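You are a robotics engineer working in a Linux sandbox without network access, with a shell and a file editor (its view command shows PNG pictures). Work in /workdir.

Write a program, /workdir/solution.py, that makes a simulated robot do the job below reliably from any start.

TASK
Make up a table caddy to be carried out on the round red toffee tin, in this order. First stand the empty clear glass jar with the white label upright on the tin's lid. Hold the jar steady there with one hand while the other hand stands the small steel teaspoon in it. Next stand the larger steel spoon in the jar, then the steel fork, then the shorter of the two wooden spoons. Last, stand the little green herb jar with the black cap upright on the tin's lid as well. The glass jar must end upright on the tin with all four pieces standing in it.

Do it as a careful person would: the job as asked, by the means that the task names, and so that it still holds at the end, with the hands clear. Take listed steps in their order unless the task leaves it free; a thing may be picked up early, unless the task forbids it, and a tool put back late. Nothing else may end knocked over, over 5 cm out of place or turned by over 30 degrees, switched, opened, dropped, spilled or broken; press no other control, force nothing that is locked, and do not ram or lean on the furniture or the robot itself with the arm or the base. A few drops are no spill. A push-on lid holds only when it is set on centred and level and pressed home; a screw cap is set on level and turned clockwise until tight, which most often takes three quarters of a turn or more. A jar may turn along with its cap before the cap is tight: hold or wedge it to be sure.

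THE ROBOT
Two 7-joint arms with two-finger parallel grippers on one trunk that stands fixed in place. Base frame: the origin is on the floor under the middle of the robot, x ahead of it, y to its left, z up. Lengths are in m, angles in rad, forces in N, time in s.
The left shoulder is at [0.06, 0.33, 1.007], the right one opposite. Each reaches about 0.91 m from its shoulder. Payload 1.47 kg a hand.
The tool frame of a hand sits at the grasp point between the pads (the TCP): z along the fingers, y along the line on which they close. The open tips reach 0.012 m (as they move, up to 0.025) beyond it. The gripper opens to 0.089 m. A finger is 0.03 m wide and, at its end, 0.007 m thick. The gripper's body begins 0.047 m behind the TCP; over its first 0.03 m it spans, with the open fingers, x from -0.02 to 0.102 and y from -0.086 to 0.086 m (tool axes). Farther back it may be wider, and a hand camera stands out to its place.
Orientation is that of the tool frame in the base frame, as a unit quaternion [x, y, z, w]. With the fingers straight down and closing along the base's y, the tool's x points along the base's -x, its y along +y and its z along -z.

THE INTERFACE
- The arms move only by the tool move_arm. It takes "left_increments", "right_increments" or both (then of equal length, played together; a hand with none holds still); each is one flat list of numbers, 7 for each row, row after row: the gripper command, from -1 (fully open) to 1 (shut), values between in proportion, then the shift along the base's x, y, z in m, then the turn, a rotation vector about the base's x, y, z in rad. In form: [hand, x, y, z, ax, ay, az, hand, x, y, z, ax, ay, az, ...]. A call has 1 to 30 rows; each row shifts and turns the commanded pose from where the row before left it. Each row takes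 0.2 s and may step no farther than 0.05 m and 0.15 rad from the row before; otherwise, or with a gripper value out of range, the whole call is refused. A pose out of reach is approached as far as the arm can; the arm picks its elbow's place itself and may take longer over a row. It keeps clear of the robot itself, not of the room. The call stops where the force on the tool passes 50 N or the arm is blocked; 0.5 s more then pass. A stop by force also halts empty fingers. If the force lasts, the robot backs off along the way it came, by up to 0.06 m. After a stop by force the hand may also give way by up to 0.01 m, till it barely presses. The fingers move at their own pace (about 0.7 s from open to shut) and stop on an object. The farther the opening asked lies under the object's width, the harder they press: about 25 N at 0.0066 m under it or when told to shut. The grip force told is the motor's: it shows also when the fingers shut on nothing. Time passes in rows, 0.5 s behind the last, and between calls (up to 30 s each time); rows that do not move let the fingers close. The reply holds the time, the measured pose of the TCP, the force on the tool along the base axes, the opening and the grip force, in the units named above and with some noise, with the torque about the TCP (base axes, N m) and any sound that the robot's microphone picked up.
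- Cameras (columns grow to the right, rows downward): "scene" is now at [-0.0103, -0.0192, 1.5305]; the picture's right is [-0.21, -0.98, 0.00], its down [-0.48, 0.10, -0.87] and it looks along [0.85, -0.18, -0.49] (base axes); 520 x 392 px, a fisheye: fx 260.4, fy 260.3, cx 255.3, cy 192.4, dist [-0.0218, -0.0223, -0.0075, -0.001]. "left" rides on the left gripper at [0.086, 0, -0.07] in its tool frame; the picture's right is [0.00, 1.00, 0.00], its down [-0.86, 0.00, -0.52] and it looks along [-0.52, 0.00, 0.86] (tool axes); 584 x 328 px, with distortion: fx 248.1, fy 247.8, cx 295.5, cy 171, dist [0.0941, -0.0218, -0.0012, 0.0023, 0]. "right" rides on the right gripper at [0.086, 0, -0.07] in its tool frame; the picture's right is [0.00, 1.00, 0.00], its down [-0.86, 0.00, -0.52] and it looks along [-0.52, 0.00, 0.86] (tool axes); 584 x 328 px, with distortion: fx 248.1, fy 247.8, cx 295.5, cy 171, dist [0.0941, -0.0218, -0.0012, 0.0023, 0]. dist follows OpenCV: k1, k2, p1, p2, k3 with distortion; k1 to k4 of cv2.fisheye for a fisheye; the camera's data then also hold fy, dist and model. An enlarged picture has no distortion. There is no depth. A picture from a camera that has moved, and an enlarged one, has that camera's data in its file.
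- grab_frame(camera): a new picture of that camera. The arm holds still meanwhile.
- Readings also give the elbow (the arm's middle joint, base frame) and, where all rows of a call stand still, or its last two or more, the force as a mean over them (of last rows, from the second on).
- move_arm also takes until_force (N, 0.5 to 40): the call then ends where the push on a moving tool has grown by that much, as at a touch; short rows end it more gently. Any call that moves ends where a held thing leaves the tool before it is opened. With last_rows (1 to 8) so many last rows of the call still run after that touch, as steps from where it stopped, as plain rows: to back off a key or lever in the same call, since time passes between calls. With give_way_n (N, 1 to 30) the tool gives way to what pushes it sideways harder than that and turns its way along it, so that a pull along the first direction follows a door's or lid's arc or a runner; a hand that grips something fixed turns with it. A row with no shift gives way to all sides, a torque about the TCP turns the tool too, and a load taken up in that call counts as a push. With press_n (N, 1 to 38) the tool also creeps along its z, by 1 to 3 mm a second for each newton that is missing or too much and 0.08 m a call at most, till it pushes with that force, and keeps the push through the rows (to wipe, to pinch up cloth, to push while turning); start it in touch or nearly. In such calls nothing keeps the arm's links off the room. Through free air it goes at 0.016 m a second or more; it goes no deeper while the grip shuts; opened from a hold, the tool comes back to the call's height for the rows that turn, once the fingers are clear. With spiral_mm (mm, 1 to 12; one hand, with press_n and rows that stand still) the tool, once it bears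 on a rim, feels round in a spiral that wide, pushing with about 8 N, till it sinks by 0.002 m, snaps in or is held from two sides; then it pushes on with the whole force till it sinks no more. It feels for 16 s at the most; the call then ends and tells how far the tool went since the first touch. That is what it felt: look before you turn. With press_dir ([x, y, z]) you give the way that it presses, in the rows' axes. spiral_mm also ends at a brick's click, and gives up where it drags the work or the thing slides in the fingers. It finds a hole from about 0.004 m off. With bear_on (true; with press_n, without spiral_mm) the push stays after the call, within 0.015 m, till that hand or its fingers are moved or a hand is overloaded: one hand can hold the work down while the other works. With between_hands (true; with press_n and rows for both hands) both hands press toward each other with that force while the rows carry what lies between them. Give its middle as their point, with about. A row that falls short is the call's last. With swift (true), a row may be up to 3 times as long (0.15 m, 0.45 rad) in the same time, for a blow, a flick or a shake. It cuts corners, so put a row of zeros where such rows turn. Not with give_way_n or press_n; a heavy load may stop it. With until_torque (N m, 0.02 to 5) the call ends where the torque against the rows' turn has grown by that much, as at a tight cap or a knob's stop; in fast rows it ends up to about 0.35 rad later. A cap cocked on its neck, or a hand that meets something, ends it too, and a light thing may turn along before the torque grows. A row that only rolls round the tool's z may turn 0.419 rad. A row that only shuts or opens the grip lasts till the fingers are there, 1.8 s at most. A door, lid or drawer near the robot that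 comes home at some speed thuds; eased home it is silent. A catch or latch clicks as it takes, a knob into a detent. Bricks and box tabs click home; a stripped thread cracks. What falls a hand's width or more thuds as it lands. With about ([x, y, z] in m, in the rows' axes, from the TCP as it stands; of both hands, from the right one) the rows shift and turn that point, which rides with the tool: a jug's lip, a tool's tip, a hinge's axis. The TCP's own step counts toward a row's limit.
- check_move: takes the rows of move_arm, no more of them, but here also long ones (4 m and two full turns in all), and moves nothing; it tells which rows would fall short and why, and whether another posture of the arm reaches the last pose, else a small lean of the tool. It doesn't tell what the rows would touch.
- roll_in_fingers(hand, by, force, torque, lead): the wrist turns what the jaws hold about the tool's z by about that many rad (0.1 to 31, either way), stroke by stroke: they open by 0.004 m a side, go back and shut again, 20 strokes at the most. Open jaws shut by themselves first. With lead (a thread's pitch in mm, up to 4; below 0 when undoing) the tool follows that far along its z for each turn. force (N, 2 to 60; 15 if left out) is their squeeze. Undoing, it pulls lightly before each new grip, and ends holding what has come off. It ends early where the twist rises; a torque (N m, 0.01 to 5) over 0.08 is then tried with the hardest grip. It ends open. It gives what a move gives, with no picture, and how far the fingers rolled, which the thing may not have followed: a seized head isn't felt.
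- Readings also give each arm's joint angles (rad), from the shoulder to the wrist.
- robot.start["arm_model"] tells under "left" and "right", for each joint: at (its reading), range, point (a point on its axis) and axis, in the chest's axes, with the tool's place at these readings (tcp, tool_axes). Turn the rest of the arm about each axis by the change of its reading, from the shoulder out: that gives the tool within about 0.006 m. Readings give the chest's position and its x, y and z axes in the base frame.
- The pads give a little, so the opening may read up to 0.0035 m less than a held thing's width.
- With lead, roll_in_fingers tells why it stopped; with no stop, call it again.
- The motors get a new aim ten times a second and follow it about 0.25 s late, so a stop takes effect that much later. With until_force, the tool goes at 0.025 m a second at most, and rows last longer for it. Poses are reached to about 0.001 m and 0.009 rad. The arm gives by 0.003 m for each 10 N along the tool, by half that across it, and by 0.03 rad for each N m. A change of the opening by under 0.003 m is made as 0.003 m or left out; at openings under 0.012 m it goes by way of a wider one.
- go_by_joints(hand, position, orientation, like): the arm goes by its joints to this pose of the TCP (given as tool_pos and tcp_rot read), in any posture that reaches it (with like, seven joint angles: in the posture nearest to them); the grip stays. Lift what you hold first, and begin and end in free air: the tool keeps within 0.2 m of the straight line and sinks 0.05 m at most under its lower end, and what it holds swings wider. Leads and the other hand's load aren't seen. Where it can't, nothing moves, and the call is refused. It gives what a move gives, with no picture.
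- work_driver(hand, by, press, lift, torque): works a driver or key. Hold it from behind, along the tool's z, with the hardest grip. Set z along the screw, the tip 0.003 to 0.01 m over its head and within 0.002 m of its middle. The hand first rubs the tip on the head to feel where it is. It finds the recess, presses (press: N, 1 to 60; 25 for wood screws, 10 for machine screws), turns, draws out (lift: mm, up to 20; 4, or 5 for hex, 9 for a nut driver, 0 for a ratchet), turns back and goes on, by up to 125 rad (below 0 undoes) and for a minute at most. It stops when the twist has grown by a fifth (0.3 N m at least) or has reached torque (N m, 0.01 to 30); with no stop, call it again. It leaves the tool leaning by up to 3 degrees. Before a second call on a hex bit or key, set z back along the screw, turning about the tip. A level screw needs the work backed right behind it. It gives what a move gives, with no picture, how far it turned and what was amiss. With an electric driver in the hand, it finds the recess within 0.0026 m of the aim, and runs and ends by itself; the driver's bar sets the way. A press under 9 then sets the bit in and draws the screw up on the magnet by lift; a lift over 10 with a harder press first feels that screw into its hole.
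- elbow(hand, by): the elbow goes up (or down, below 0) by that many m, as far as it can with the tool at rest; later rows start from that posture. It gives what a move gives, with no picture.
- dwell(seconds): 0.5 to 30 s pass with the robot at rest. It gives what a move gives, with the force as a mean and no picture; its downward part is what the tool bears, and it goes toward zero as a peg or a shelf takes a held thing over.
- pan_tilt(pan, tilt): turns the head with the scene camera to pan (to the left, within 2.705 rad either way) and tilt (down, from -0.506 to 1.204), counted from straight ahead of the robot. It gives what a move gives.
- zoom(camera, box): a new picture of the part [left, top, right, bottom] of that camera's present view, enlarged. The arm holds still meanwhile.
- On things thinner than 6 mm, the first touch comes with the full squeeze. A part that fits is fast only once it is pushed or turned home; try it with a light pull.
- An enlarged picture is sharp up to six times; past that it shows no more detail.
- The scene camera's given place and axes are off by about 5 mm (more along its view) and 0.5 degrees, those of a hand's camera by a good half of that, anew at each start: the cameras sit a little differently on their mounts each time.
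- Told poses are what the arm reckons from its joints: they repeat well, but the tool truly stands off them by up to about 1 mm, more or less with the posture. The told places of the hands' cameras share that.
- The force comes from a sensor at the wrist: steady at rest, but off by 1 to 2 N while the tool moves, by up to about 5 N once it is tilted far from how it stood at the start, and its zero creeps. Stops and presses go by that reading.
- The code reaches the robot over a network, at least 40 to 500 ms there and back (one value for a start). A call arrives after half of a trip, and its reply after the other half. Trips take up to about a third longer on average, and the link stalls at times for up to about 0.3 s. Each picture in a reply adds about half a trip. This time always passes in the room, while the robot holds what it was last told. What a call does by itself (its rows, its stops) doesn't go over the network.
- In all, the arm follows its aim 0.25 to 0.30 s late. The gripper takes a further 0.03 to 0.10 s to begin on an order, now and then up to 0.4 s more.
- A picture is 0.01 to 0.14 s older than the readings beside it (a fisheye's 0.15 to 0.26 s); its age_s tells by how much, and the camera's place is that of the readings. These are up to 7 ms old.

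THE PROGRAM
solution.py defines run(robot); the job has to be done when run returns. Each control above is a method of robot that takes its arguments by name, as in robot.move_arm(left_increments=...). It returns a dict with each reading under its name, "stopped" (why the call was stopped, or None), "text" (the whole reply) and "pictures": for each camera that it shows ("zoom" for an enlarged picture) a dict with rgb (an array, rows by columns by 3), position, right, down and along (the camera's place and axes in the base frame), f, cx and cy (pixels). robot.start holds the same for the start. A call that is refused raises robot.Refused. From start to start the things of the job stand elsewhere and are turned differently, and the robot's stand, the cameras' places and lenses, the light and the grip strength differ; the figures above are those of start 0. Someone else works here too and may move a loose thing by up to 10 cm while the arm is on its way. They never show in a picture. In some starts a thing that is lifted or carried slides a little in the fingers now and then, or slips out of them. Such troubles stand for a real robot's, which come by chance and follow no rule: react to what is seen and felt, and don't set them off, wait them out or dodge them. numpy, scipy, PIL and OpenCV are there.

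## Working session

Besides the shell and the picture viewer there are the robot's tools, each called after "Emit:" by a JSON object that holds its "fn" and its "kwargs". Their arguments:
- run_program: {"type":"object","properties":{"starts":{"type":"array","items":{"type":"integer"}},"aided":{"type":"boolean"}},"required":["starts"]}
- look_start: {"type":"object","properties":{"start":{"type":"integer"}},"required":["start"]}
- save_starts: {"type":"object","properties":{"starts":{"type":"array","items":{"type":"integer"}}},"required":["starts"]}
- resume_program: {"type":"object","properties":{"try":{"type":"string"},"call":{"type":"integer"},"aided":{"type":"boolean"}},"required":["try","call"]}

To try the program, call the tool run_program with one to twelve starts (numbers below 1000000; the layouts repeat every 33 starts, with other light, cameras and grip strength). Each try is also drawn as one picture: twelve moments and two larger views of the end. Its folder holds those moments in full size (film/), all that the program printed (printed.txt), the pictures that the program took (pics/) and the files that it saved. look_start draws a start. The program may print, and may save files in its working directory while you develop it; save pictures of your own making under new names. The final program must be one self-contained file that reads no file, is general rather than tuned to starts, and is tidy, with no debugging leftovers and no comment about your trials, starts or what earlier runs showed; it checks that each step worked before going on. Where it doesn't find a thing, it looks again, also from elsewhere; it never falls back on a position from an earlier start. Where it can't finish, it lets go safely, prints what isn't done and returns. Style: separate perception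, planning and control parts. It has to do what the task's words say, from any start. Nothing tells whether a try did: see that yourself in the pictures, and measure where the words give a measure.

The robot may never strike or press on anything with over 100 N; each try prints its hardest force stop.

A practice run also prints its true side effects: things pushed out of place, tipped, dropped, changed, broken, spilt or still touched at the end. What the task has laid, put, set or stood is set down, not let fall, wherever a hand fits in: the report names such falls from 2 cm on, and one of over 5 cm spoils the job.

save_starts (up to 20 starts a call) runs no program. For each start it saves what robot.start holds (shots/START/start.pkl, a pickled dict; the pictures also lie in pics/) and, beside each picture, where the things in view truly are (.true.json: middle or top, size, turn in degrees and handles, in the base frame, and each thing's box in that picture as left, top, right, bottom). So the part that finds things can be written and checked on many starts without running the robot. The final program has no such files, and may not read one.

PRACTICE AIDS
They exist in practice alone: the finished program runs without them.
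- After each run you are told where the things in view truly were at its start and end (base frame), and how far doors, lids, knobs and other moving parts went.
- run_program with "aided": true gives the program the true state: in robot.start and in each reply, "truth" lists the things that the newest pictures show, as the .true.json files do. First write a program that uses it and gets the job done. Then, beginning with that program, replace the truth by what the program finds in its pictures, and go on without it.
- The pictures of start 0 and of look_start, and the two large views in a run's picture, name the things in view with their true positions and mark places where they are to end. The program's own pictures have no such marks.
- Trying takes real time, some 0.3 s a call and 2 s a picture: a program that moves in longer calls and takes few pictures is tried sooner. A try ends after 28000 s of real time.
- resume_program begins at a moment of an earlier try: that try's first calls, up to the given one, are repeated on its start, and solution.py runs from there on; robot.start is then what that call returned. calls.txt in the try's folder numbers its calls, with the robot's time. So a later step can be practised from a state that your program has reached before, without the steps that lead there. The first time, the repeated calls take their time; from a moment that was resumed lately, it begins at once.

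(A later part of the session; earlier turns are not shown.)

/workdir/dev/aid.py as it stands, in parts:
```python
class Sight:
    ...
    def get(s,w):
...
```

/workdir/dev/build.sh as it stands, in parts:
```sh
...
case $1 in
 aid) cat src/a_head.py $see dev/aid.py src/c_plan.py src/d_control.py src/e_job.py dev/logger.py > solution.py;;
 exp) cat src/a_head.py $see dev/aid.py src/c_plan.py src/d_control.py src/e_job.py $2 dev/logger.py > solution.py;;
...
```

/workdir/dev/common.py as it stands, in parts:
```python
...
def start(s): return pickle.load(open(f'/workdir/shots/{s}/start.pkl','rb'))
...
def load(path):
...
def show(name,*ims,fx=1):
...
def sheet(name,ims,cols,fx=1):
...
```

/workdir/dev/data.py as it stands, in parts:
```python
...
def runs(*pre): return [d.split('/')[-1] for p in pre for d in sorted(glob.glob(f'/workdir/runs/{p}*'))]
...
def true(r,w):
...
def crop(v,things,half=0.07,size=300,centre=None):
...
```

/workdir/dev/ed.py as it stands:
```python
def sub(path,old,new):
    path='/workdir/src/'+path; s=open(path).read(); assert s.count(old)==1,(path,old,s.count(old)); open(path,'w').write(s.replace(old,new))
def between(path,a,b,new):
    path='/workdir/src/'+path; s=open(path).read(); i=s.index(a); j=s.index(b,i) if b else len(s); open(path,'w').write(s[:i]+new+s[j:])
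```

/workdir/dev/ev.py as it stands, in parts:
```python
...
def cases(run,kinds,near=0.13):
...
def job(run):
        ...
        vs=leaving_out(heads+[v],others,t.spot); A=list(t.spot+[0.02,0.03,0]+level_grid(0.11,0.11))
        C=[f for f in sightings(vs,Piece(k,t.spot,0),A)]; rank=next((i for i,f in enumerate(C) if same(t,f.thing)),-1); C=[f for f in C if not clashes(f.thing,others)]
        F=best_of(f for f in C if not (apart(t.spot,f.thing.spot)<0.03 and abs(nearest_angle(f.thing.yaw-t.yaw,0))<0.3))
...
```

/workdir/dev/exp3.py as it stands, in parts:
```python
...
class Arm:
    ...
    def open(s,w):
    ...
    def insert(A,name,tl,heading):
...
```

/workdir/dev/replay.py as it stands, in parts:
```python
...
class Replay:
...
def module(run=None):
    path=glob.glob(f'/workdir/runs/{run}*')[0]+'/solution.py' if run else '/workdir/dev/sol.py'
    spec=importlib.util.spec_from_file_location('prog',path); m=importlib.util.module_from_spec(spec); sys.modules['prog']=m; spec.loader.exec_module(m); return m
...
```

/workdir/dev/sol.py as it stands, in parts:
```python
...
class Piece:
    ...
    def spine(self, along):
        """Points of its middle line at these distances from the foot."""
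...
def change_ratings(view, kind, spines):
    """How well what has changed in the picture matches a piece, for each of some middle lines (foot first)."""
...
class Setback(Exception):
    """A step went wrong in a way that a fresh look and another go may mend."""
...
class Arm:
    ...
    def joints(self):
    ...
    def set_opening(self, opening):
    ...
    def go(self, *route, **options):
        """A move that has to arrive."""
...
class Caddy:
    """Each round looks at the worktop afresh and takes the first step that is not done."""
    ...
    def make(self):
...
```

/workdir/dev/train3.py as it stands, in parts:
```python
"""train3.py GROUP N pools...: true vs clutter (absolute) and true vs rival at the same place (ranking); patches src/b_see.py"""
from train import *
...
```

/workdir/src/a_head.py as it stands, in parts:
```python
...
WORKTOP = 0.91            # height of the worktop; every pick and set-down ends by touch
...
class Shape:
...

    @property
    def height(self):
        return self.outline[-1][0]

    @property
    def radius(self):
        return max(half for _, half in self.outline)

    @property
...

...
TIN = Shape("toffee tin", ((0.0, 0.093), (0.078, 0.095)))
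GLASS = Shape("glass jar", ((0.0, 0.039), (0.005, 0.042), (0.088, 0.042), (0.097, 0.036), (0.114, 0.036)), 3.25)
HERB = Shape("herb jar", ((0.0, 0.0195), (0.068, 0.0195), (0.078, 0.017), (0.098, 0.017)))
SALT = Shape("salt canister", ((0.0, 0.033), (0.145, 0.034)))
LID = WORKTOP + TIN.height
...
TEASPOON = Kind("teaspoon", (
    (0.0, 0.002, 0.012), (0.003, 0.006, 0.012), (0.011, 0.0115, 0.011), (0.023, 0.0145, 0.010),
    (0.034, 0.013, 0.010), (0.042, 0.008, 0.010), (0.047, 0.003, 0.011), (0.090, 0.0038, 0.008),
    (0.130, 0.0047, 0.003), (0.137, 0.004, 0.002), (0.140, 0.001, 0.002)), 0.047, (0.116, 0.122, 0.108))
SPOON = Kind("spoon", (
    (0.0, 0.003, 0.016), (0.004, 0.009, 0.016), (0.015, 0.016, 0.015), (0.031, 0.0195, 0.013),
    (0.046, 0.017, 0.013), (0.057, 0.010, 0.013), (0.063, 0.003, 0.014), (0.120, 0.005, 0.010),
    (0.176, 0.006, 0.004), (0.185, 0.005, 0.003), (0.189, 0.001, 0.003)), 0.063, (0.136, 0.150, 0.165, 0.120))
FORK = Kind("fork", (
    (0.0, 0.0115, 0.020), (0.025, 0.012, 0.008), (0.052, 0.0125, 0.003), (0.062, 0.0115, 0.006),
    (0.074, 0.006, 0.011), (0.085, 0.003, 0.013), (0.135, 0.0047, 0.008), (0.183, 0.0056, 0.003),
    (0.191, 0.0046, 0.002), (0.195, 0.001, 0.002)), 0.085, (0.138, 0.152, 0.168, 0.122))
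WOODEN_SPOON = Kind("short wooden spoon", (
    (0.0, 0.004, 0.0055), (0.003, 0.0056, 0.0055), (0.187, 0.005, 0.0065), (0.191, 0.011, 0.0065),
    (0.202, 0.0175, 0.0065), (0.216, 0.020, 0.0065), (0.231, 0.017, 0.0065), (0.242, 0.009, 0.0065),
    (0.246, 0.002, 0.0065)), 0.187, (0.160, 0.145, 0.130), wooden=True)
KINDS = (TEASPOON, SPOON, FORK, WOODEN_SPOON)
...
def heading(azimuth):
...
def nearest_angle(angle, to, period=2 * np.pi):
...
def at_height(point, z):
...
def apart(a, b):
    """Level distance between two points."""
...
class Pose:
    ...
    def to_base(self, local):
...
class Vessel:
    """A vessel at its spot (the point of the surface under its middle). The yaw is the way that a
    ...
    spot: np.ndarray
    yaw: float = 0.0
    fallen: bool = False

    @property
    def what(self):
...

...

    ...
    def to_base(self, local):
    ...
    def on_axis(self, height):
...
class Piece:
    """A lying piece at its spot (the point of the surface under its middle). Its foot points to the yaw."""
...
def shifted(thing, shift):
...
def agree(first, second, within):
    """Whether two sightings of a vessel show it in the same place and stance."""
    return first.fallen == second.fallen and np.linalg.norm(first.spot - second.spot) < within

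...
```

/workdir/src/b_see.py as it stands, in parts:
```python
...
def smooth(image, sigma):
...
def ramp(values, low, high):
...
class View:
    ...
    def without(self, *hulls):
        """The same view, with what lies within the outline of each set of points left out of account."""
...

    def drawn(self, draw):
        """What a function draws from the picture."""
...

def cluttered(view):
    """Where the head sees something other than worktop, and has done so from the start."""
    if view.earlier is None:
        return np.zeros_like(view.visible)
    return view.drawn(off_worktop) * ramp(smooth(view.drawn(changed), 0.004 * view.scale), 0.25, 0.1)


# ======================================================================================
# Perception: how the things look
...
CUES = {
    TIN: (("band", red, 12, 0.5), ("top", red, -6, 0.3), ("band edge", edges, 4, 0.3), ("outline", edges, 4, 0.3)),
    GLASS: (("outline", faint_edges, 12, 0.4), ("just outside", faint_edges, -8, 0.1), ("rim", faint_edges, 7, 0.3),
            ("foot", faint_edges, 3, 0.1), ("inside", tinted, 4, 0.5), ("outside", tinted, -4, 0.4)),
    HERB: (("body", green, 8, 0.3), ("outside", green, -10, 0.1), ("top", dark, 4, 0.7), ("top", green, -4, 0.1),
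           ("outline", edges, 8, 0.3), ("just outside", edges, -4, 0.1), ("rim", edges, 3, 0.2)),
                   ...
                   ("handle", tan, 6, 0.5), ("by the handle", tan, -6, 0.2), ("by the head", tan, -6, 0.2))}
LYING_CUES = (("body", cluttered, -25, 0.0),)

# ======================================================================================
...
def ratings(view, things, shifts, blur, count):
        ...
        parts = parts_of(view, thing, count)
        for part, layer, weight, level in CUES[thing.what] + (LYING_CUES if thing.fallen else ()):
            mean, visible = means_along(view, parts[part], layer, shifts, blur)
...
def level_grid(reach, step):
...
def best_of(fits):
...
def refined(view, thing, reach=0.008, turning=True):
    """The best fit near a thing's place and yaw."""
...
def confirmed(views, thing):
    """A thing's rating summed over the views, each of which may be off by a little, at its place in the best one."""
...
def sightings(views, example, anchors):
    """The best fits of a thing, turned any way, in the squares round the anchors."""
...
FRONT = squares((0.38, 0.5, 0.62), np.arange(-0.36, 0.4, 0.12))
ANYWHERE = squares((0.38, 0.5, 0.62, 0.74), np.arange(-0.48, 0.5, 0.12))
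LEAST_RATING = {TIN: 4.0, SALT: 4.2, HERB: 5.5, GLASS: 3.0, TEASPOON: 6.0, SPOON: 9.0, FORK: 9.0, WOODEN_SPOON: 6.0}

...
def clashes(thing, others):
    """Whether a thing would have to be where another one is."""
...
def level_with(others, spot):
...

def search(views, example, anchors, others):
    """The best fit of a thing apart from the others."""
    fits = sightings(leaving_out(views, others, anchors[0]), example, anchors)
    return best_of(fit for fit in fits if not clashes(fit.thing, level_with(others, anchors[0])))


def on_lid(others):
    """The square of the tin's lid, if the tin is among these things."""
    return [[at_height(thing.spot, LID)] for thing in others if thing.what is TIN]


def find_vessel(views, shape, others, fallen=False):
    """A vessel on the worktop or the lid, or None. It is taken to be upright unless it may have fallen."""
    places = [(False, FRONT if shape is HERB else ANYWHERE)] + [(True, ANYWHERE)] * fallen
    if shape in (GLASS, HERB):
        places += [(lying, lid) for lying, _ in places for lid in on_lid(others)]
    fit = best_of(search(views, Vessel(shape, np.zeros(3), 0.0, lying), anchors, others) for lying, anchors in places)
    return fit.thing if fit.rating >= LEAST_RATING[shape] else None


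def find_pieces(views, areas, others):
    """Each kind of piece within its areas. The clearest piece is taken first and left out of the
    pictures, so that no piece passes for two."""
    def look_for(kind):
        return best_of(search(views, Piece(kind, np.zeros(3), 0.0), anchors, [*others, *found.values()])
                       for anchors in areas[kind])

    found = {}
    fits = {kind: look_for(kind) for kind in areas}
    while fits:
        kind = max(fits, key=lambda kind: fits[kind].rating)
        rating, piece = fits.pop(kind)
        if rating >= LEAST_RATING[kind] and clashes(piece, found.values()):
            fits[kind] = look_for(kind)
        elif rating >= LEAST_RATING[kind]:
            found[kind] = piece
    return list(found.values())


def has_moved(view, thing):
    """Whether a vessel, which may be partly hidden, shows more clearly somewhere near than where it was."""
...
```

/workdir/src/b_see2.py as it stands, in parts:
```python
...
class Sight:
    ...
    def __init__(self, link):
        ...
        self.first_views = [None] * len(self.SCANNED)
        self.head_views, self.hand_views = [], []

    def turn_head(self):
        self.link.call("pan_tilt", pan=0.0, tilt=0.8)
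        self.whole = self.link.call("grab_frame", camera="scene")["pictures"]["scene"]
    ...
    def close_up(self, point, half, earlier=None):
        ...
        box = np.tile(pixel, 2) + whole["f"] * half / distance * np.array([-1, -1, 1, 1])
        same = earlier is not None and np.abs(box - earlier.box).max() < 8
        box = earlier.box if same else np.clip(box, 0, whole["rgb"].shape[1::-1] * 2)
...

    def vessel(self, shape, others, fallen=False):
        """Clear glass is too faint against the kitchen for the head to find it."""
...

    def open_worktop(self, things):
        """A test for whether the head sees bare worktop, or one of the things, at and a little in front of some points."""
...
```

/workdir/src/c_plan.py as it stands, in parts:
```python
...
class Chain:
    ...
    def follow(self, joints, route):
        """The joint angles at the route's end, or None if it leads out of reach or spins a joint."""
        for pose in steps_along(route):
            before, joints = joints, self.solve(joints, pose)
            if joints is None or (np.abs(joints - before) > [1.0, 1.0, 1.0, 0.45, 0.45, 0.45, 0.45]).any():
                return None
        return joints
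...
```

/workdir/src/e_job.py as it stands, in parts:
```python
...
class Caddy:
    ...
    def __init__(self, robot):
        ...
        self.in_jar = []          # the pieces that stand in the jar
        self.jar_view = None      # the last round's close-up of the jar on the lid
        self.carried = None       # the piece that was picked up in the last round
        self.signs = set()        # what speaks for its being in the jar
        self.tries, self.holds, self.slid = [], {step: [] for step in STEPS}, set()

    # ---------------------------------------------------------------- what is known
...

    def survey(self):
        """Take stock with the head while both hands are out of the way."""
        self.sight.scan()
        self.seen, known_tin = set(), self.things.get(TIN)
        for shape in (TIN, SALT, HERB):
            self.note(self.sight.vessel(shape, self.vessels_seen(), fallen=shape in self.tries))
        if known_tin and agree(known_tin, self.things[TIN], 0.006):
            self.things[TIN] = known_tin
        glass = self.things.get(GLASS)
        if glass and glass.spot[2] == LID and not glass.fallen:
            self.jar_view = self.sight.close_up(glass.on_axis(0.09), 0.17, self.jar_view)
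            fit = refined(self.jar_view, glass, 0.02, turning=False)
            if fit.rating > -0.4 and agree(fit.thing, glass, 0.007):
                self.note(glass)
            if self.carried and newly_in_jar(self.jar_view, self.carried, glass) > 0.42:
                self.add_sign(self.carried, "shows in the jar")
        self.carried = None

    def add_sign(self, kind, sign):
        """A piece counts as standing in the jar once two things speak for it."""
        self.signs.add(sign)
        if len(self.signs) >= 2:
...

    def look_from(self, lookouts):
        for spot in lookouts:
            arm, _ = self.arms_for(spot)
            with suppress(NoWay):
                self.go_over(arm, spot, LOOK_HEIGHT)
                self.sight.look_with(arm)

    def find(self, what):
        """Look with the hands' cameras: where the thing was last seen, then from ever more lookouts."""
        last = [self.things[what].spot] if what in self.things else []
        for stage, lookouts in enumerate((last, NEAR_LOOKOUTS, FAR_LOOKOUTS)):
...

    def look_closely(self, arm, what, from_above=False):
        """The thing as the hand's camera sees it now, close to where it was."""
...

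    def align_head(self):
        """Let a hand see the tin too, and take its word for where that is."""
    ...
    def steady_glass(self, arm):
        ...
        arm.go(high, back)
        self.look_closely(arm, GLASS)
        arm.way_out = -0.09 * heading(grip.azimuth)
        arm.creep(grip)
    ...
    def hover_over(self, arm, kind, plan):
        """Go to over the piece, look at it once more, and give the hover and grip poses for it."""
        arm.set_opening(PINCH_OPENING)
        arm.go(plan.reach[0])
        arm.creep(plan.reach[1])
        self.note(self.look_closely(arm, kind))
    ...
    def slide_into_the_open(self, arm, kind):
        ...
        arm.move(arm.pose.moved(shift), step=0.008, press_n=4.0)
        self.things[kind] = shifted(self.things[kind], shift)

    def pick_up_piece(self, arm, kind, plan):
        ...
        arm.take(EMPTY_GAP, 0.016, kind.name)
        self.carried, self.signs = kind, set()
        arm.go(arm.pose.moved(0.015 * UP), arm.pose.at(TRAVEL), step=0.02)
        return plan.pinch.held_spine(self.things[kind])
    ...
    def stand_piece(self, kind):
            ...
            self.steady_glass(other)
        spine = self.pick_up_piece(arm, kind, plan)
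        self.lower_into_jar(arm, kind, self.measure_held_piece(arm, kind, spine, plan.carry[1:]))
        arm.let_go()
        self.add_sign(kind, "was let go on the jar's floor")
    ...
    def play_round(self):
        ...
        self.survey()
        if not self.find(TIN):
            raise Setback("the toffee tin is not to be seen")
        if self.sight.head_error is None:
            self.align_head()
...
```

```bash
cd /workdir/dev; cp -r ../src /tmp/src_bak1; cat > /tmp/e.py <<'E'
import sys; sys.path.insert(0,'/workdir/dev')
from ed import *
sub('a_head.py','''    @property
    def axes(self):
        ahead, side = heading(self.yaw), heading(self.yaw + np.pi / 2)''','''    @property
    def is_new(self):
        """Whether it has come to its place since the start, at which the lid is bare."""
        return self.spot[2] == LID

    @property
    def axes(self):
        ahead, side = heading(self.yaw), heading(self.yaw + np.pi / 2)''')
sub('a_head.py','''    yaw: float
    period, fallen = 2 * np.pi, True
''','''    yaw: float
    is_new: bool = False      # whether it has come to its place since the start
    period, fallen = 2 * np.pi, True
''')
sub('a_head.py','''    """Whether two sightings of a vessel show it in the same place and stance."""''','''    """Whether two sightings show a thing in the same place and stance."""''')
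sub('b_see.py','''    def drawn(self, draw):''','''    def against(self, earlier):
        """The same view, to be compared with another earlier one."""
        view = copy(self)
        view.earlier, view.drawings, view.layers = earlier, {}, {}
        return view

    def drawn(self, draw):''')
sub('b_see.py','''def cluttered(view):
    """Where the head sees something other than worktop, and has done so from the start."""
    if view.earlier is None:
        return np.zeros_like(view.visible)
    return view.drawn(off_worktop) * ramp(smooth(view.drawn(changed), 0.004 * view.scale), 0.25, 0.1)
''','''def cluttered(view):
    """Where there is something other than worktop, and has been from the start."""
    return view.drawn(off_worktop) * ramp(smooth(view.drawn(changed), 0.004 * view.scale), 0.25, 0.1)


def in_sight(view):
    return np.ones_like(view.visible)
''')
sub('b_see.py','''LYING_CUES = (("body", cluttered, -25, 0.0),)
''','''NEWCOMER_CUES = {
    Vessel: (("inside", changed, 9, 0.25), ("just outside", changed, -6, 0.3), ("outside", changed, -3, 0.3)),
    Piece: (("handle", changed, 4, 0.7), ("head", changed, 4, 0.8))}


def cues_for(view, thing):
    """From a hand, which looks down, a lying piece should be in full sight. The head knows the
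    worktop from the start: it sees what has changed, and where there is no room to lie."""
    cues = CUES[thing.what]
    if view.box is None:
        return cues + (("body", in_sight, 4, 0.0),) * isinstance(thing, Piece)
    return cues + NEWCOMER_CUES[type(thing)] * bool(thing.is_new) + (("body", cluttered, -25, 0.0),) * thing.fallen

''')
sub('b_see.py','in CUES[thing.what] + (LYING_CUES if thing.fallen else ()):','in cues_for(view, thing):')
sub('b_see.py','TEASPOON: 6.0, SPOON: 9.0, FORK: 9.0, WOODEN_SPOON: 6.0}','TEASPOON: 9.0, SPOON: 12.0, FORK: 12.0, WOODEN_SPOON: 9.0}')
between('b_see.py','def search(','def has_moved','''def search(views, example, anchors, others):
    """The fits of a thing apart from the others."""
    fits = sightings(leaving_out(views, others, anchors[0]), example, anchors)
    return [fit for fit in fits if not clashes(fit.thing, level_with(others, anchors[0]))]


def on_lid(others):
    """The square of the tin's lid, if the tin is among these things."""
    return [[at_height(thing.spot, LID)] for thing in others if thing.what is TIN]


def is_clear(fit):
    return fit.thing is not None and fit.rating >= LEAST_RATING[fit.thing.what]


def best_piece(views, kind, last, areas, others, tried):
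    """The best fit of a piece in the areas or where it last lay. What has been tried in vain comes last."""
    def repeats(piece):
        return sum(agree(piece, other, 0.012) and abs(nearest_angle(piece.yaw - other.yaw, 0.0)) < 0.2 for other in tried)

    fits = [fit for anchors in areas for fit in search(views, last or Piece(kind, np.zeros(3), 0.0), anchors, others)]
    if last and not clashes(last, level_with(others, last.spot)):
        fits.append(confirmed(leaving_out(views, others, last.spot), replace(last, is_new=False)))
    return max(fits, key=lambda fit: (is_clear(fit), fit.rating - 3.0 * repeats(fit.thing)), default=best_of([]))


def find_pieces(views, last, areas, others, tried):
    """The best fit of each kind of piece. The one that is least open to mistake is taken first and
    left out of the pictures, so that no piece passes for two."""
    def look_for(kind):
        return best_piece(views, kind, last[kind], areas[kind], others + taken, tried)

    found, taken = {}, []
    fits = {kind: look_for(kind) for kind in areas}
    while fits:
        kind = max(fits, key=lambda kind: (kind.wooden, fits[kind].rating))
        fit = fits.pop(kind)
        if fit.thing and clashes(fit.thing, level_with(taken, fit.thing.spot)):
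            fits[kind] = look_for(kind)
        else:
            found[kind] = fit
            taken += [fit.thing] * is_clear(fit)
    return found


''')
sub('b_see2.py','''        self.head_views, self.hand_views = [], []

    def turn_head''','''        self.head_views, self.hand_views = [], []
        self.lid_view = None

    def turn_head''')
sub('b_see2.py','np.abs(box - earlier.box).max() < 8','np.abs(box - earlier.box).max() < 3')
between('b_see2.py','    def vessel(self','    def open_worktop','''    def has_been_over(self, spot):
        return any(apart(view.place, spot) < 0.06 for view in self.hand_views)

    def look_at_lid(self, tin):
        """A new close view of the lid, to be compared with the first one of the tin at this place."""
        self.lid_view = self.close_up(tin.on_axis(0.17), 0.17, self.lid_view and self.lid_view.earlier)
        return self.lid_view

    def vessel(self, shape, others, fallen=False):
        """A vessel on the worktop or the lid, or None. It is taken to be upright unless it may have
        fallen. Clear glass is too faint for the head to find on the worktop."""
        views = self.hand_views + self.head_views * (shape is not GLASS)
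        places = [(views, FRONT if shape is HERB and not fallen else ANYWHERE)]
        if shape in (GLASS, HERB):
            places += [([*self.hand_views, self.lid_view], lid) for lid in on_lid(others)]
        fit = best_of(fit for (views, anchors), lying in product(places, {False, fallen})
                      for fit in search(views, Vessel(shape, np.zeros(3), 0.0, lying), anchors, others))
        return fit.thing if is_clear(fit) else None

    def pieces(self, wanted, last, vessels, anywhere, tried):
        """The best fits of the wanted piece and of those that are not where they last lay (None if never seen)."""
        views, stayed, areas = self.head_views + self.hand_views, [], {}
        for kind, piece in last.items():
            if kind is wanted and anywhere:
                areas[kind] = [ANYWHERE, *on_lid(vessels)]
            elif piece is None:
                areas[kind] = [FRONT]
            elif kind is not wanted and confirmed(leaving_out(views, vessels, piece.spot), piece).rating > 2.0:
                stayed.append(piece)
            else:
                areas[kind] = [list(at_height(piece.spot, WORKTOP) + level_grid(0.11, 0.11)), *on_lid(vessels)]
        return find_pieces(views, last, areas, vessels + stayed, tried)

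    def bears_out(self, fit, vessels):
        """Whether a piece's fit is clear, and a hand's camera shows the piece too."""
        return is_clear(fit) and confirmed(leaving_out(self.hand_views, vessels, fit.thing.spot), fit.thing).rating > 5.0

    def close_look(self, arm, thing, others, from_above=False):
        """The thing as the hand's camera sees it close to where it was, or None. Only a look from
        above tells a vessel's yaw."""
        view = self.hand_view(arm, HandCamera.MIDDLE if from_above and thing.what is GLASS else HandCamera.WHOLE)
        reach = 0.03 if thing.what is TIN else 0.02
        if isinstance(thing, Piece):
            fit, least = refined(*leaving_out([view], others, thing.spot), thing, reach), 4.0
        else:
            turns = (0.0, np.pi / 4) if from_above and thing.period == np.pi / 2 else (0.0,)
            fit, least = best_of(refined(view, replace(thing, yaw=thing.yaw + turn), reach, from_above) for turn in turns), 1.0
        return fit.thing if fit.rating > least and agree(fit.thing, thing, reach - 0.003) else None

    def on_lid_now(self, jar, tin, arms):
        """A jar as the head sees it on the lid, past the hands, or None."""
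        view = self.look_at_lid(tin).without(*(arm.pose.to_base(hand_points(arm.opening)) for arm in arms))
        fit = refined(view, jar, 0.06)
        return fit.thing if fit.rating > 0.0 else None

''')
sub('c_plan.py','''        """The joint angles at the route's end, or None if it leads out of reach or spins a joint."""''','''        """The joint angles at the route's end, or None if it leads out of reach, folds the elbow
        to its stop or spins a joint."""''')
sub('c_plan.py','''            if joints is None or (np.abs(joints - before) > [1.0, 1.0, 1.0, 0.45, 0.45, 0.45, 0.45]).any():
''','''            if (joints is None or joints[3] > self.limits[3, 1] - 0.06
                    or (np.abs(joints - before) > [1.0, 1.0, 1.0, 0.45, 0.45, 0.45, 0.45]).any()):
''')
sub('e_job.py','''        self.jar_view = None      # the last round's close-up of the jar on the lid
''','')
sub('e_job.py','''        self.tries, self.holds, self.slid = [], {step: [] for step in STEPS}, set()
''','''        self.tries = []           # the step of each round
        self.holds = {step: [] for step in STEPS}       # the grips that have been tried
        self.reached_for = []     # the sightings of pieces that have been acted on
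        self.slid = set()         # the pieces that have been slid into the open
''')
between('e_job.py','    def survey(self):','    def add_sign','''    def survey(self):
        """Take stock with the head while both hands are out of the way."""
        self.sight.scan()
        self.seen, last_lid_view = set(), self.sight.lid_view
        self.make_out(TIN)
        if not self.find(TIN):
            raise Setback("the toffee tin is not to be seen")
        self.clear_hands()
        lid_view = self.sight.look_at_lid(self.things[TIN])
        for shape in (SALT, HERB, GLASS):
            self.make_out(shape, fallen=shape is HERB and shape in self.tries)
        carried, self.carried = self.carried, None
        if carried and newly_in_jar(lid_view.against(last_lid_view), carried, self.things[GLASS]) > 0.42:
            self.add_sign(carried, "shows in the jar")

    def make_out(self, shape, fallen=False):
        """Note a vessel if this round's pictures show it. If it has not moved, its place is known better already."""
        known, vessel = self.things.get(shape), self.sight.vessel(shape, self.vessels_seen(shape), fallen)
        self.note(known if known and vessel and agree(known, vessel, 0.005) else vessel)

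''')
between('e_job.py','    def find(self, what):','    def look_closely','''    def make_out_pieces(self, wanted, anywhere):
        """Note the pieces that this round's pictures show. The wanted one is believed only after a look from above it."""
        lying, vessels = {kind: self.things.get(kind) for kind in KINDS if kind not in self.in_jar}, self.vessels_seen()
        for _ in range(3):
            fits = self.sight.pieces(wanted, lying, vessels, anywhere, self.reached_for)
            rating, piece = fits.get(wanted, best_of([]))
            if rating < 5.0 or self.sight.has_been_over(piece.spot) or not self.look_from([piece.spot]):
                break
        for fit in fits.values():
            if self.sight.bears_out(fit, vessels):
                self.note(fit.thing)

    def find(self, what):
        """Look with the hands' cameras: where the thing was last seen, then from ever more lookouts."""
        last = [self.things[what].spot] if what in self.things else []
        for stage, lookouts in enumerate((last, NEAR_LOOKOUTS, FAR_LOOKOUTS)):
            if what in self.seen or not len(lookouts):
                continue
            self.look_from(lookouts)
            if isinstance(what, Shape):
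                self.make_out(what, fallen=what is not TIN and (stage == 2 or what in self.tries))
            if isinstance(what, Kind) or not any(kind in self.things for kind in KINDS):
                self.make_out_pieces(what, anywhere=stage > 0)
        return what in self.seen

''')
sub('e_job.py','''    def look_from(self, lookouts):
        for spot in lookouts:
            arm, _ = self.arms_for(spot)
            with suppress(NoWay):
                self.go_over(arm, spot, LOOK_HEIGHT)
                self.sight.look_with(arm)
''','''    def look_from(self, lookouts):
        """Tells whether any of them was in reach."""
        count = len(self.sight.hand_views)
        for spot in lookouts:
            arm, _ = self.arms_for(spot)
            with suppress(NoWay):
                self.go_over(arm, spot, LOOK_HEIGHT)
                self.sight.look_with(arm)
        return len(self.sight.hand_views) > count
''')
sub('e_job.py','''    def align_head(self):''','''    def check_glass(self, within):
        """Follow the jar on the lid if it has shifted by no more than that."""
        known = self.things[GLASS]
        glass = self.sight.on_lid_now(known, self.things[TIN], (self.left, self.right))
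        if glass is None or not agree(glass, known, within):
            raise Setback("the glass jar has moved")
        if not agree(glass, known, 0.007):
            self.note(glass)

    def align_head(self):''')
sub('e_job.py','''        self.look_closely(arm, GLASS)
        arm.way_out''','''        self.check_glass(0.007)
        arm.way_out''')
sub('e_job.py','''        arm.set_opening(PINCH_OPENING)
        arm.go(plan.reach[0])
''','''        self.reached_for.append(self.things[kind])
        arm.set_opening(PINCH_OPENING)
        arm.go(plan.reach[0])
''')
sub('e_job.py','''        self.things[kind] = shifted(self.things[kind], shift)''','''        self.things[kind] = replace(shifted(self.things[kind], shift), is_new=True)''')
sub('e_job.py','''        self.carried, self.signs = kind, set()
''','''        self.carried, self.signs, self.things[kind] = kind, set(), replace(self.things[kind], is_new=True)
''')
sub('e_job.py','''        spine = self.pick_up_piece(arm, kind, plan)
        self.lower_into_jar(arm, kind, self.measure_held_piece(arm, kind, spine, plan.carry[1:]))
''','''        spine = self.measure_held_piece(arm, kind, self.pick_up_piece(arm, kind, plan), plan.carry[1:])
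        if kind is not TEASPOON:
            self.check_glass(0.025)
        self.lower_into_jar(arm, kind, spine)
''')
sub('e_job.py','''        if not self.find(TIN):
            raise Setback("the toffee tin is not to be seen")
        if self.sight.head_error is None:''','''        if self.sight.head_error is None:''')
E
python3 /tmp/e.py && ./build.sh log && sed -i 's/C=\[f for f in sightings(vs,Piece(k,t.spot,0),A)\]/C=[f for f in sightings(vs,Piece(k,t.spot,0,False),A)]/' ev.py && time python3 ev.py te,sp,fo,sh 011 012 014 015
```

```text
teaspoon 41 t3.4 ranks [ 0 38  2  0  0  0  0  0  1] true [ 5.6  7.3  9.5 12.  12.  12.1 12.7 12.9] false [-17.3 -11.7 -10.6 -10.2 -10.1 -10.   -9.9  -9.9]
    011_start38 18 rank 7 5.6 5.6 F 7.4 0.538 -0.162 0.91|340) n(0.530 -0.180 0.91|0)
    015_start11 119 rank 1 17.5 17.5 F 17.3 0.683 -0.281 0.91|166) n(0.596 -0.268 0.91|2)
    015_start11 8 rank 1 12.9 12.9 F 10.1 0.592 -0.180 0.91|252) n(0.530 -0.230 0.91|0)
    015_start11 16 rank 0 13.8 13.8 F 10.2 0.593 -0.181 0.91|251) n(0.530 -0.230 0.91|0)
    015_start11 63 rank 0 14.2 14.2 F 10.6 0.526 -0.216 0.91|342) n(0.530 -0.230 0.91|0)
    011_start59 18 rank 0 7.3 7.6 F 3.5 0.563 -0.118 0.91|256) 0.586 -0.191 0.91|148)
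    012_start3 127 rank 0 12.9 12.9 F 7.2 0.744 -0.001 0.91|242) (0.636 -0.179 0.91|27)
spoon 24 t3.4 ranks [ 0 24] true [22.2 23.4 24.9 26.  26.1 26.4 26.9 27.6] false [-12.4 -11.9 -10.7  -9.2  -9.2  -8.6  -8.2  -8.2]
    014_start70 153 rank 0 23.4 23.4 F 6.9 (0.485 0.182 0.91|246) (0.455 0.190 0.91|270)
    011_start53 22 rank 0 22.2 22.2 F 4.8 (0.424 0.241 0.91|291) (0.445 0.243 0.91|270)
    012_start3 19 rank 0 26.1 26.1 F 7.6 (0.512 0.074 0.91|145) (0.455 0.190 0.91|270)
    011_start56 22 rank 0 26.4 26.4 F 6.8 (0.427 0.184 0.91|298) (0.455 0.190 0.91|270)
    011_start59 23 rank 0 26.0 26.0 F 6.4 (0.428 0.183 0.91|298) (0.455 0.190 0.91|270)
    011_start65 23 rank 0 30.4 30.4 F 10.7 (0.530 0.130 0.91|110) (0.508 0.255 0.91|268)
    015_start13 19 rank 0 27.9 27.9 F 8.2 (0.514 0.140 0.91|147) (0.455 0.240 0.91|270)
fork 30 t3.7 ranks [ 0 30] true [18.9 20.4 20.9 22.1 22.6 24.6 24.9 25. ] false [-10.9 -10.7  -9.   -8.7  -8.3  -8.2  -8.1  -7.9]
    014_start70 177 rank 0 18.9 18.9 F 6.6 (0.620 0.304 0.91|270) (0.520 0.200 0.91|270)
    015_start11 220 rank 0 24.9 24.9 F 10.7 k(0.617 0.423 0.91|94) (0.517 0.233 0.91|271)
    011_start41 22 rank 0 26.4 26.4 F 10.9 (0.537 0.235 0.91|267) k(0.533 0.231 0.91|90)
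    014_start70 153 rank 0 20.9 20.9 F 5.4 (0.629 0.307 0.91|267) (0.520 0.200 0.91|270)
    015_start19 143 rank 0 24.6 24.6 F 8.2 (0.673 0.273 0.91|267) (0.570 0.200 0.91|270)
    014_start70 19 rank 0 20.4 20.4 F 4.0 k(0.522 0.196 0.91|92) (0.520 0.200 0.91|270)
    012_start3 19 rank 0 25.3 25.3 F 8.7 (0.622 0.272 0.91|269) (0.520 0.200 0.91|270)
short wooden spoon 29 t1.9 ranks [ 1 27  0  1] true [ 2.7 10.  13.2 16.6 17.3 17.4 18.2 18.9] false [-31.8  -8.7  -8.3  -8.1  -8.1  -8.1  -8.1  -8. ]
    015_start11 287 rank -1 2.7 -inf F 1.1 0.740 -0.088 0.91|170) (0.570 0.007 0.91|155)
    015_start11 301 rank 2 10.0 8.3 F 31.8 (0.573 0.010 0.91|334) (0.570 0.007 0.91|155)
    011_start65 23 rank 0 13.2 13.2 F 5.0 (0.443 0.260 0.91|270) n(0.440 0.200 0.91|90)
    011_start53 22 rank 0 16.6 16.6 F 7.5 (0.391 0.261 0.91|270) n(0.390 0.200 0.91|90)
    011_start56 22 rank 0 17.3 17.3 F 6.6 n(0.425 0.194 0.91|70) n(0.390 0.200 0.91|90)
    011_start38 23 rank 0 17.4 17.4 F 6.6 n(0.425 0.194 0.91|70) n(0.390 0.200 0.91|90)
    011_start50 22 rank 0 18.9 18.9 F 7.3 (0.343 0.288 0.91|269) n(0.340 0.250 0.91|90)
real	3m31.629s
user	6m28.978s
sys	0m6.268s
```

```bash
cd /workdir/dev; cat > /tmp/a.py <<'E'
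import sys; sys.path.insert(0,'/workdir/dev')
from ev import *
ims=[]
for run,n,k in(('011_start59',18,TEASPOON),('012_start3',127,TEASPOON),('015_start11',119,TEASPOON),('015_start11',287,WOODEN_SPOON)):
    for r,kk,T,heads,v in cases(run,[k]):
        if r['n']==n:
            ims+=[crop(w,[],0.11,280,T[k].spot) for w in (heads[0],v)]
sheet('/tmp/s.png',ims,4)
E
python3 /tmp/a.py
```

```text
(no output)
```

View /tmp/s.png

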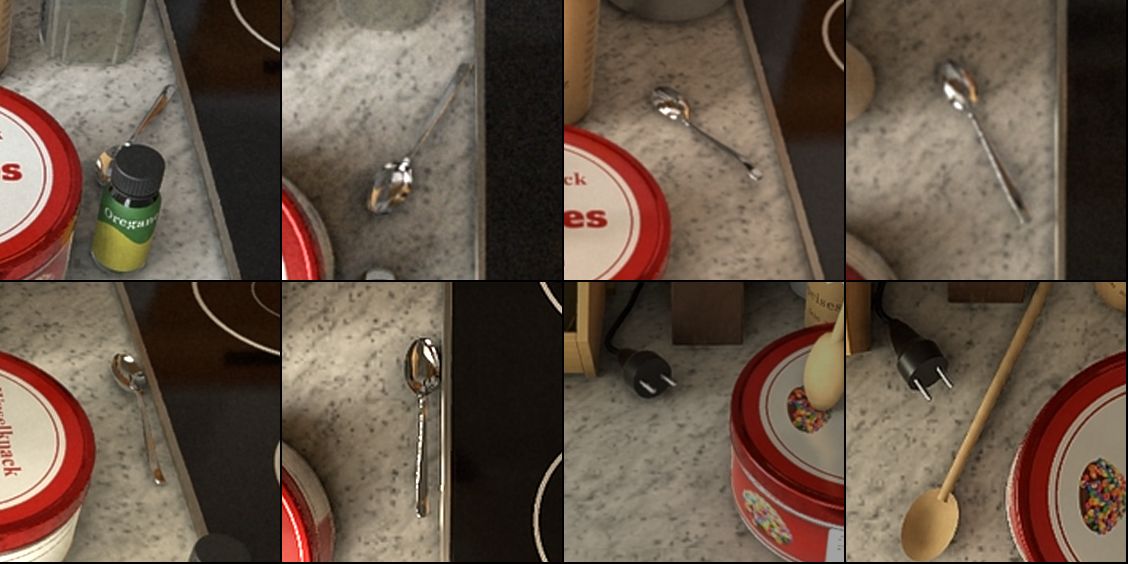

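```bash
cd /workdir/dev; python3 - <<'E'
import sys; sys.path.insert(0,'/workdir/dev')
from ed import *
sub('b_see.py','TEASPOON: 9.0, SPOON: 12.0','TEASPOON: 7.0, SPOON: 12.0')
E
./build.sh log; cat > /tmp/a.py <<'E'
import sys; sys.path.insert(0,'/workdir/dev')
from data import *
V=[(r,v) for r,v in views('012_start3') if r['n']<22]
print([(r['n'],r['cam'],np.round(v.place,2).tolist()) for r,v in V])
ims=[v.rgb for r,v in V if r['cam']!='scene'][1:4]+[V[0][1].rgb]
sheet('/tmp/s.png',ims,2)
for t in json.load(open('/workdir/shots/3/pics/000_scene.true.json'))['things']:
    if 'centre' in t: print(t['name'],np.round(t['centre'],3).tolist(),t.get('size'),t['yaw'])
E
python3 /tmp/a.py
```

```text
[(5, 'scene', [-0.02, -0.0, 1.51]), (6, 'scene', [-0.02, -0.0, 1.51]), (8, 'right', [0.48, -0.02, 1.27]), (10, 'scene', [-0.02, -0.0, 1.51]), (11, 'scene', [-0.02, -0.0, 1.51]), (12, 'scene', [-0.02, -0.0, 1.51]), (14, 'right', [0.66, -0.15, 1.27]), (16, 'right', [0.52, -0.16, 1.27]), (19, 'left', [0.5, 0.22, 1.27])]
glass jar [0.734, -0.186, 0.967] [0.084, 0.084, 0.114] -98.0
tin of toffees [0.48, -0.03, 0.949] [0.19, 0.19, 0.078] -90.0
teaspoon [0.528, -0.162, 0.917] [0.14, 0.029, 0.014] -1.0
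spoon [0.455, 0.19, 0.919] [0.189, 0.039, 0.018] -90.0
fork [0.52, 0.2, 0.921] [0.195, 0.025, 0.022] -90.0
short wooden spoon [0.39, 0.2, 0.916] [0.04, 0.013, 0.246] 0.0
spice jar [0.384, -0.175, 0.959] [0.039, 0.039, 0.098] -152.0
blender plug [0.612, 0.107, 0.927] [0.036, 0.036, 0.071] -58.0
salt lid [0.678, -0.062, 1.048] [0.068, 0.067, 0.014] -142.0Traceback (most recent call last):
  File "/tmp/a.py", line 8, in <module>
    if 'centre' in t: print(t['name'],np.round(t['centre'],3).tolist(),t.get('size'),t['yaw'])
                                                                                     ~^^^^^^^
KeyError: 'yaw'
```

View /tmp/s.png

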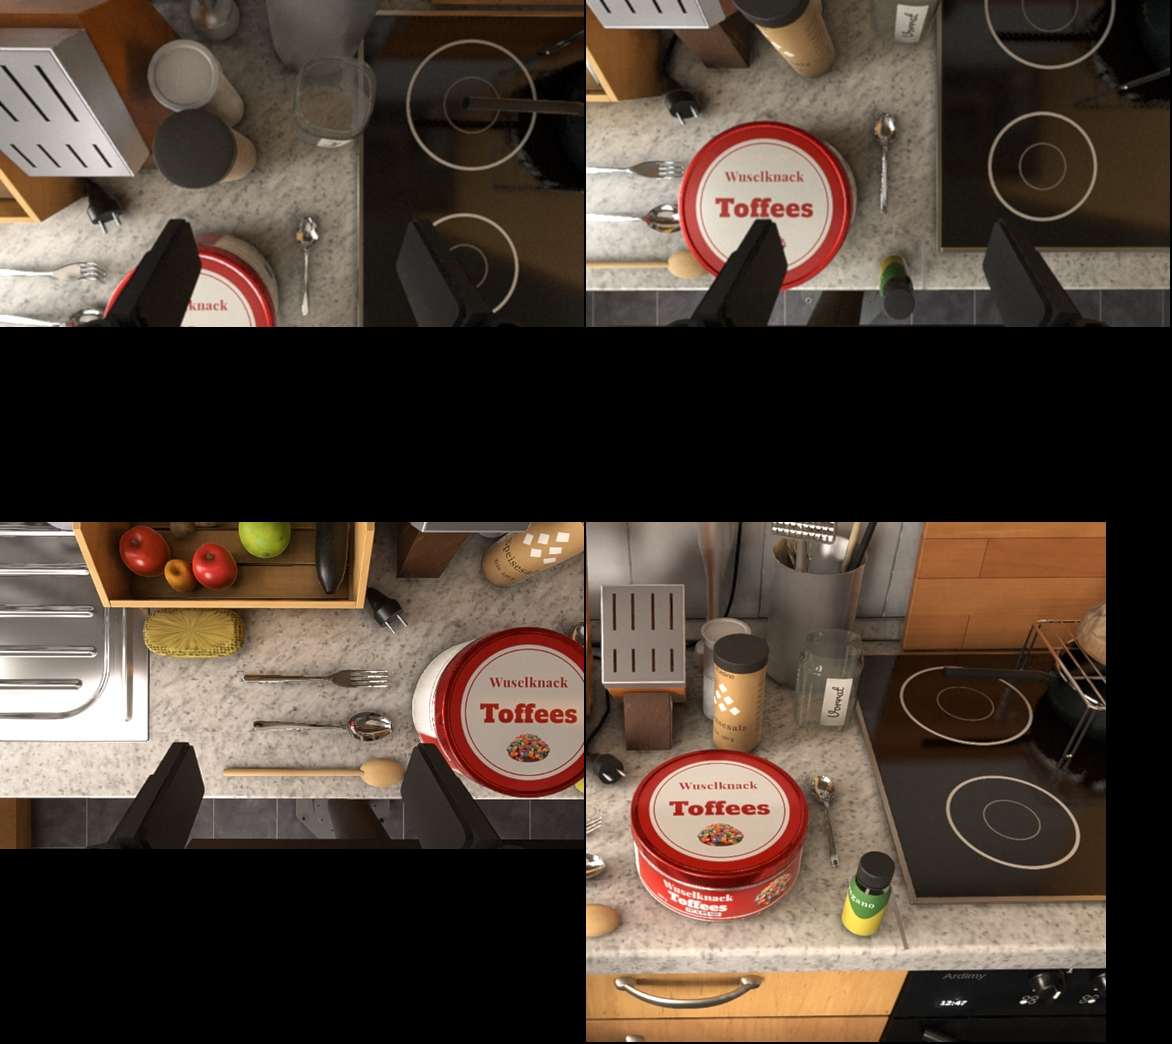

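```bash
cd /workdir/dev; cat > held.py <<'E'
import sys
from replay import *
from data import runs
import sol
def fit1(view,pose,kind,spine,across):
    pinch = np.array([np.interp(0.0, spine[:, 0], part) for part in spine.T]); upward = (spine[-1] - spine[0]) / kind.length; best = np.zeros(3)
    for reach, counts in (((0.036, 1.5, 0), (19, 101, 1)), ((0.004, 0.03, 0), (9, 9, 1))):
        tries = best + np.array(list(sol.product(*(np.linspace(-far, far, count) for far, count in zip(reach, counts)))))
        turns = sol.Rotation.from_euler("zy", tries[:, :0:-1]).as_matrix()
        spines = pinch + (spine - pinch + tries[:, :1, None] * upward) @ turns.swapaxes(1, 2)
        table = M.change_ratings(view, kind, pose.to_base(spines))
        choice = np.argmax(table - np.abs(tries) @ [1.0, 0.05, 0.1]); best = tries[choice]
    return table[choice],spines[choice],best
for run in runs(*sys.argv[1:]):
    M=m=module(run); f0=m.fit_held; r=Replay(run)
    def fh(view,poses,kind,spine):
        a=f0(view,poses,kind,spine); b=fit1(view,poses[1],kind,spine,0)
        t=[t for t in r.L[r.n].get('truth',[]) if t['name']==kind.name and 'centre' in t]
        c=lambda s: np.round((poses[1].to_base((s[0]+s[-1])/2)-t[0]['centre'])*1e3) if t else ''
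        print(run,r.n,kind.name[:5],'two %.2f'%a.rating,np.round((a.thing[0]-spine[0])*1e3),c(a.thing),'one %.2f'%b[0],np.round((b[1][0]-spine[0])*1e3),c(b[1]),flush=True); return a
    m.fit_held=fh; m.print=lambda *a:None
    try: m.Caddy(r).make()
    except End as e: pass
E
(python3 held.py 014_start70 015_start11 > /tmp/h1 &  python3 held.py 015_start13 015_start19 012_start3 > /tmp/h2; wait); cat /tmp/h1 /tmp/h2
```

```text
014_start70 138 teasp two 0.75 [-2.  0.  7.] [ 3.  3. -1.] one 0.82 [ 2. -0. -0.] [2. 1. 2.]
014_start70 165 spoon two 0.83 [-3.  2.  0.] [-1.  1.  1.] one 1.04 [-2.  0. -4.] [-1.  3.  2.]
014_start70 189 fork two 0.91 [-2.  2.  9.] [-1. -0. -1.] one 1.06 [-0.  0.  6.] [-1.  1.  0.]
014_start70 226 short two 0.98 [-10.  -9.  -2.] [ 1.  2. -9.] one 1.14 [-7.  0.  1.] [-0. -0. -5.]
015_start11 138 teasp two 0.75 [3. 2. 1.] [ 1.  2. -1.] one 0.91 [ 8. -0.  4.] [2. 5. 4.]
015_start11 169 spoon two 0.69 [-12.  -2.   7.] [ 1.  2. -7.] one 0.97 [-7. -0.  2.] [-0.  2. -1.]
015_start11 249 fork two 0.88 [-43.  -3.  17.] [ 279.   73. 1193.] one 0.84 [-7.  0. 11.] [ 279.   68. 1229.]
015_start13 128 teasp two 0.72 [-2. -2.  4.] [ 0.  1. -0.] one 0.78 [-3. -0.  6.] [ 1.  1. -2.]
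015_start13 155 spoon two 0.68 [-10.  -5.  -8.] [-1.  6. -6.] one 0.77 [ -4.   0. -13.] [-3.  5.  0.]
015_start13 182 fork two 0.79 [-12.   1.  -3.] [ -3.   4. -10.] one 0.88 [-14.   0.  -6.] [ -3.   5. -11.]
015_start13 205 short two 0.98 [-6.  2. -3.] [-2. -0. -1.] one 1.10 [-10.   0.  -1.] [-2.  1. -5.]
015_start19 104 teasp two 0.64 [-2. 16. -7.] [ 5. -0. -2.] one 0.69 [15. -0. -1.] [ 3. 10. 15.]
015_start19 131 spoon two 0.81 [ 0.  4. -2.] [-1.  2.  1.] one 0.93 [ 1.  0. -4.] [0. 3. 2.]
015_start19 155 fork two 0.84 [ -5. -13.  12.] [ 4.  3. -5.] one 1.01 [3. 0. 4.] [-0.  1.  2.]
015_start19 181 short two 1.02 [-5.  0.  0.] [ 0.  2. -3.] one 1.15 [-2.  0. -4.] [-0.  2. -1.]
```

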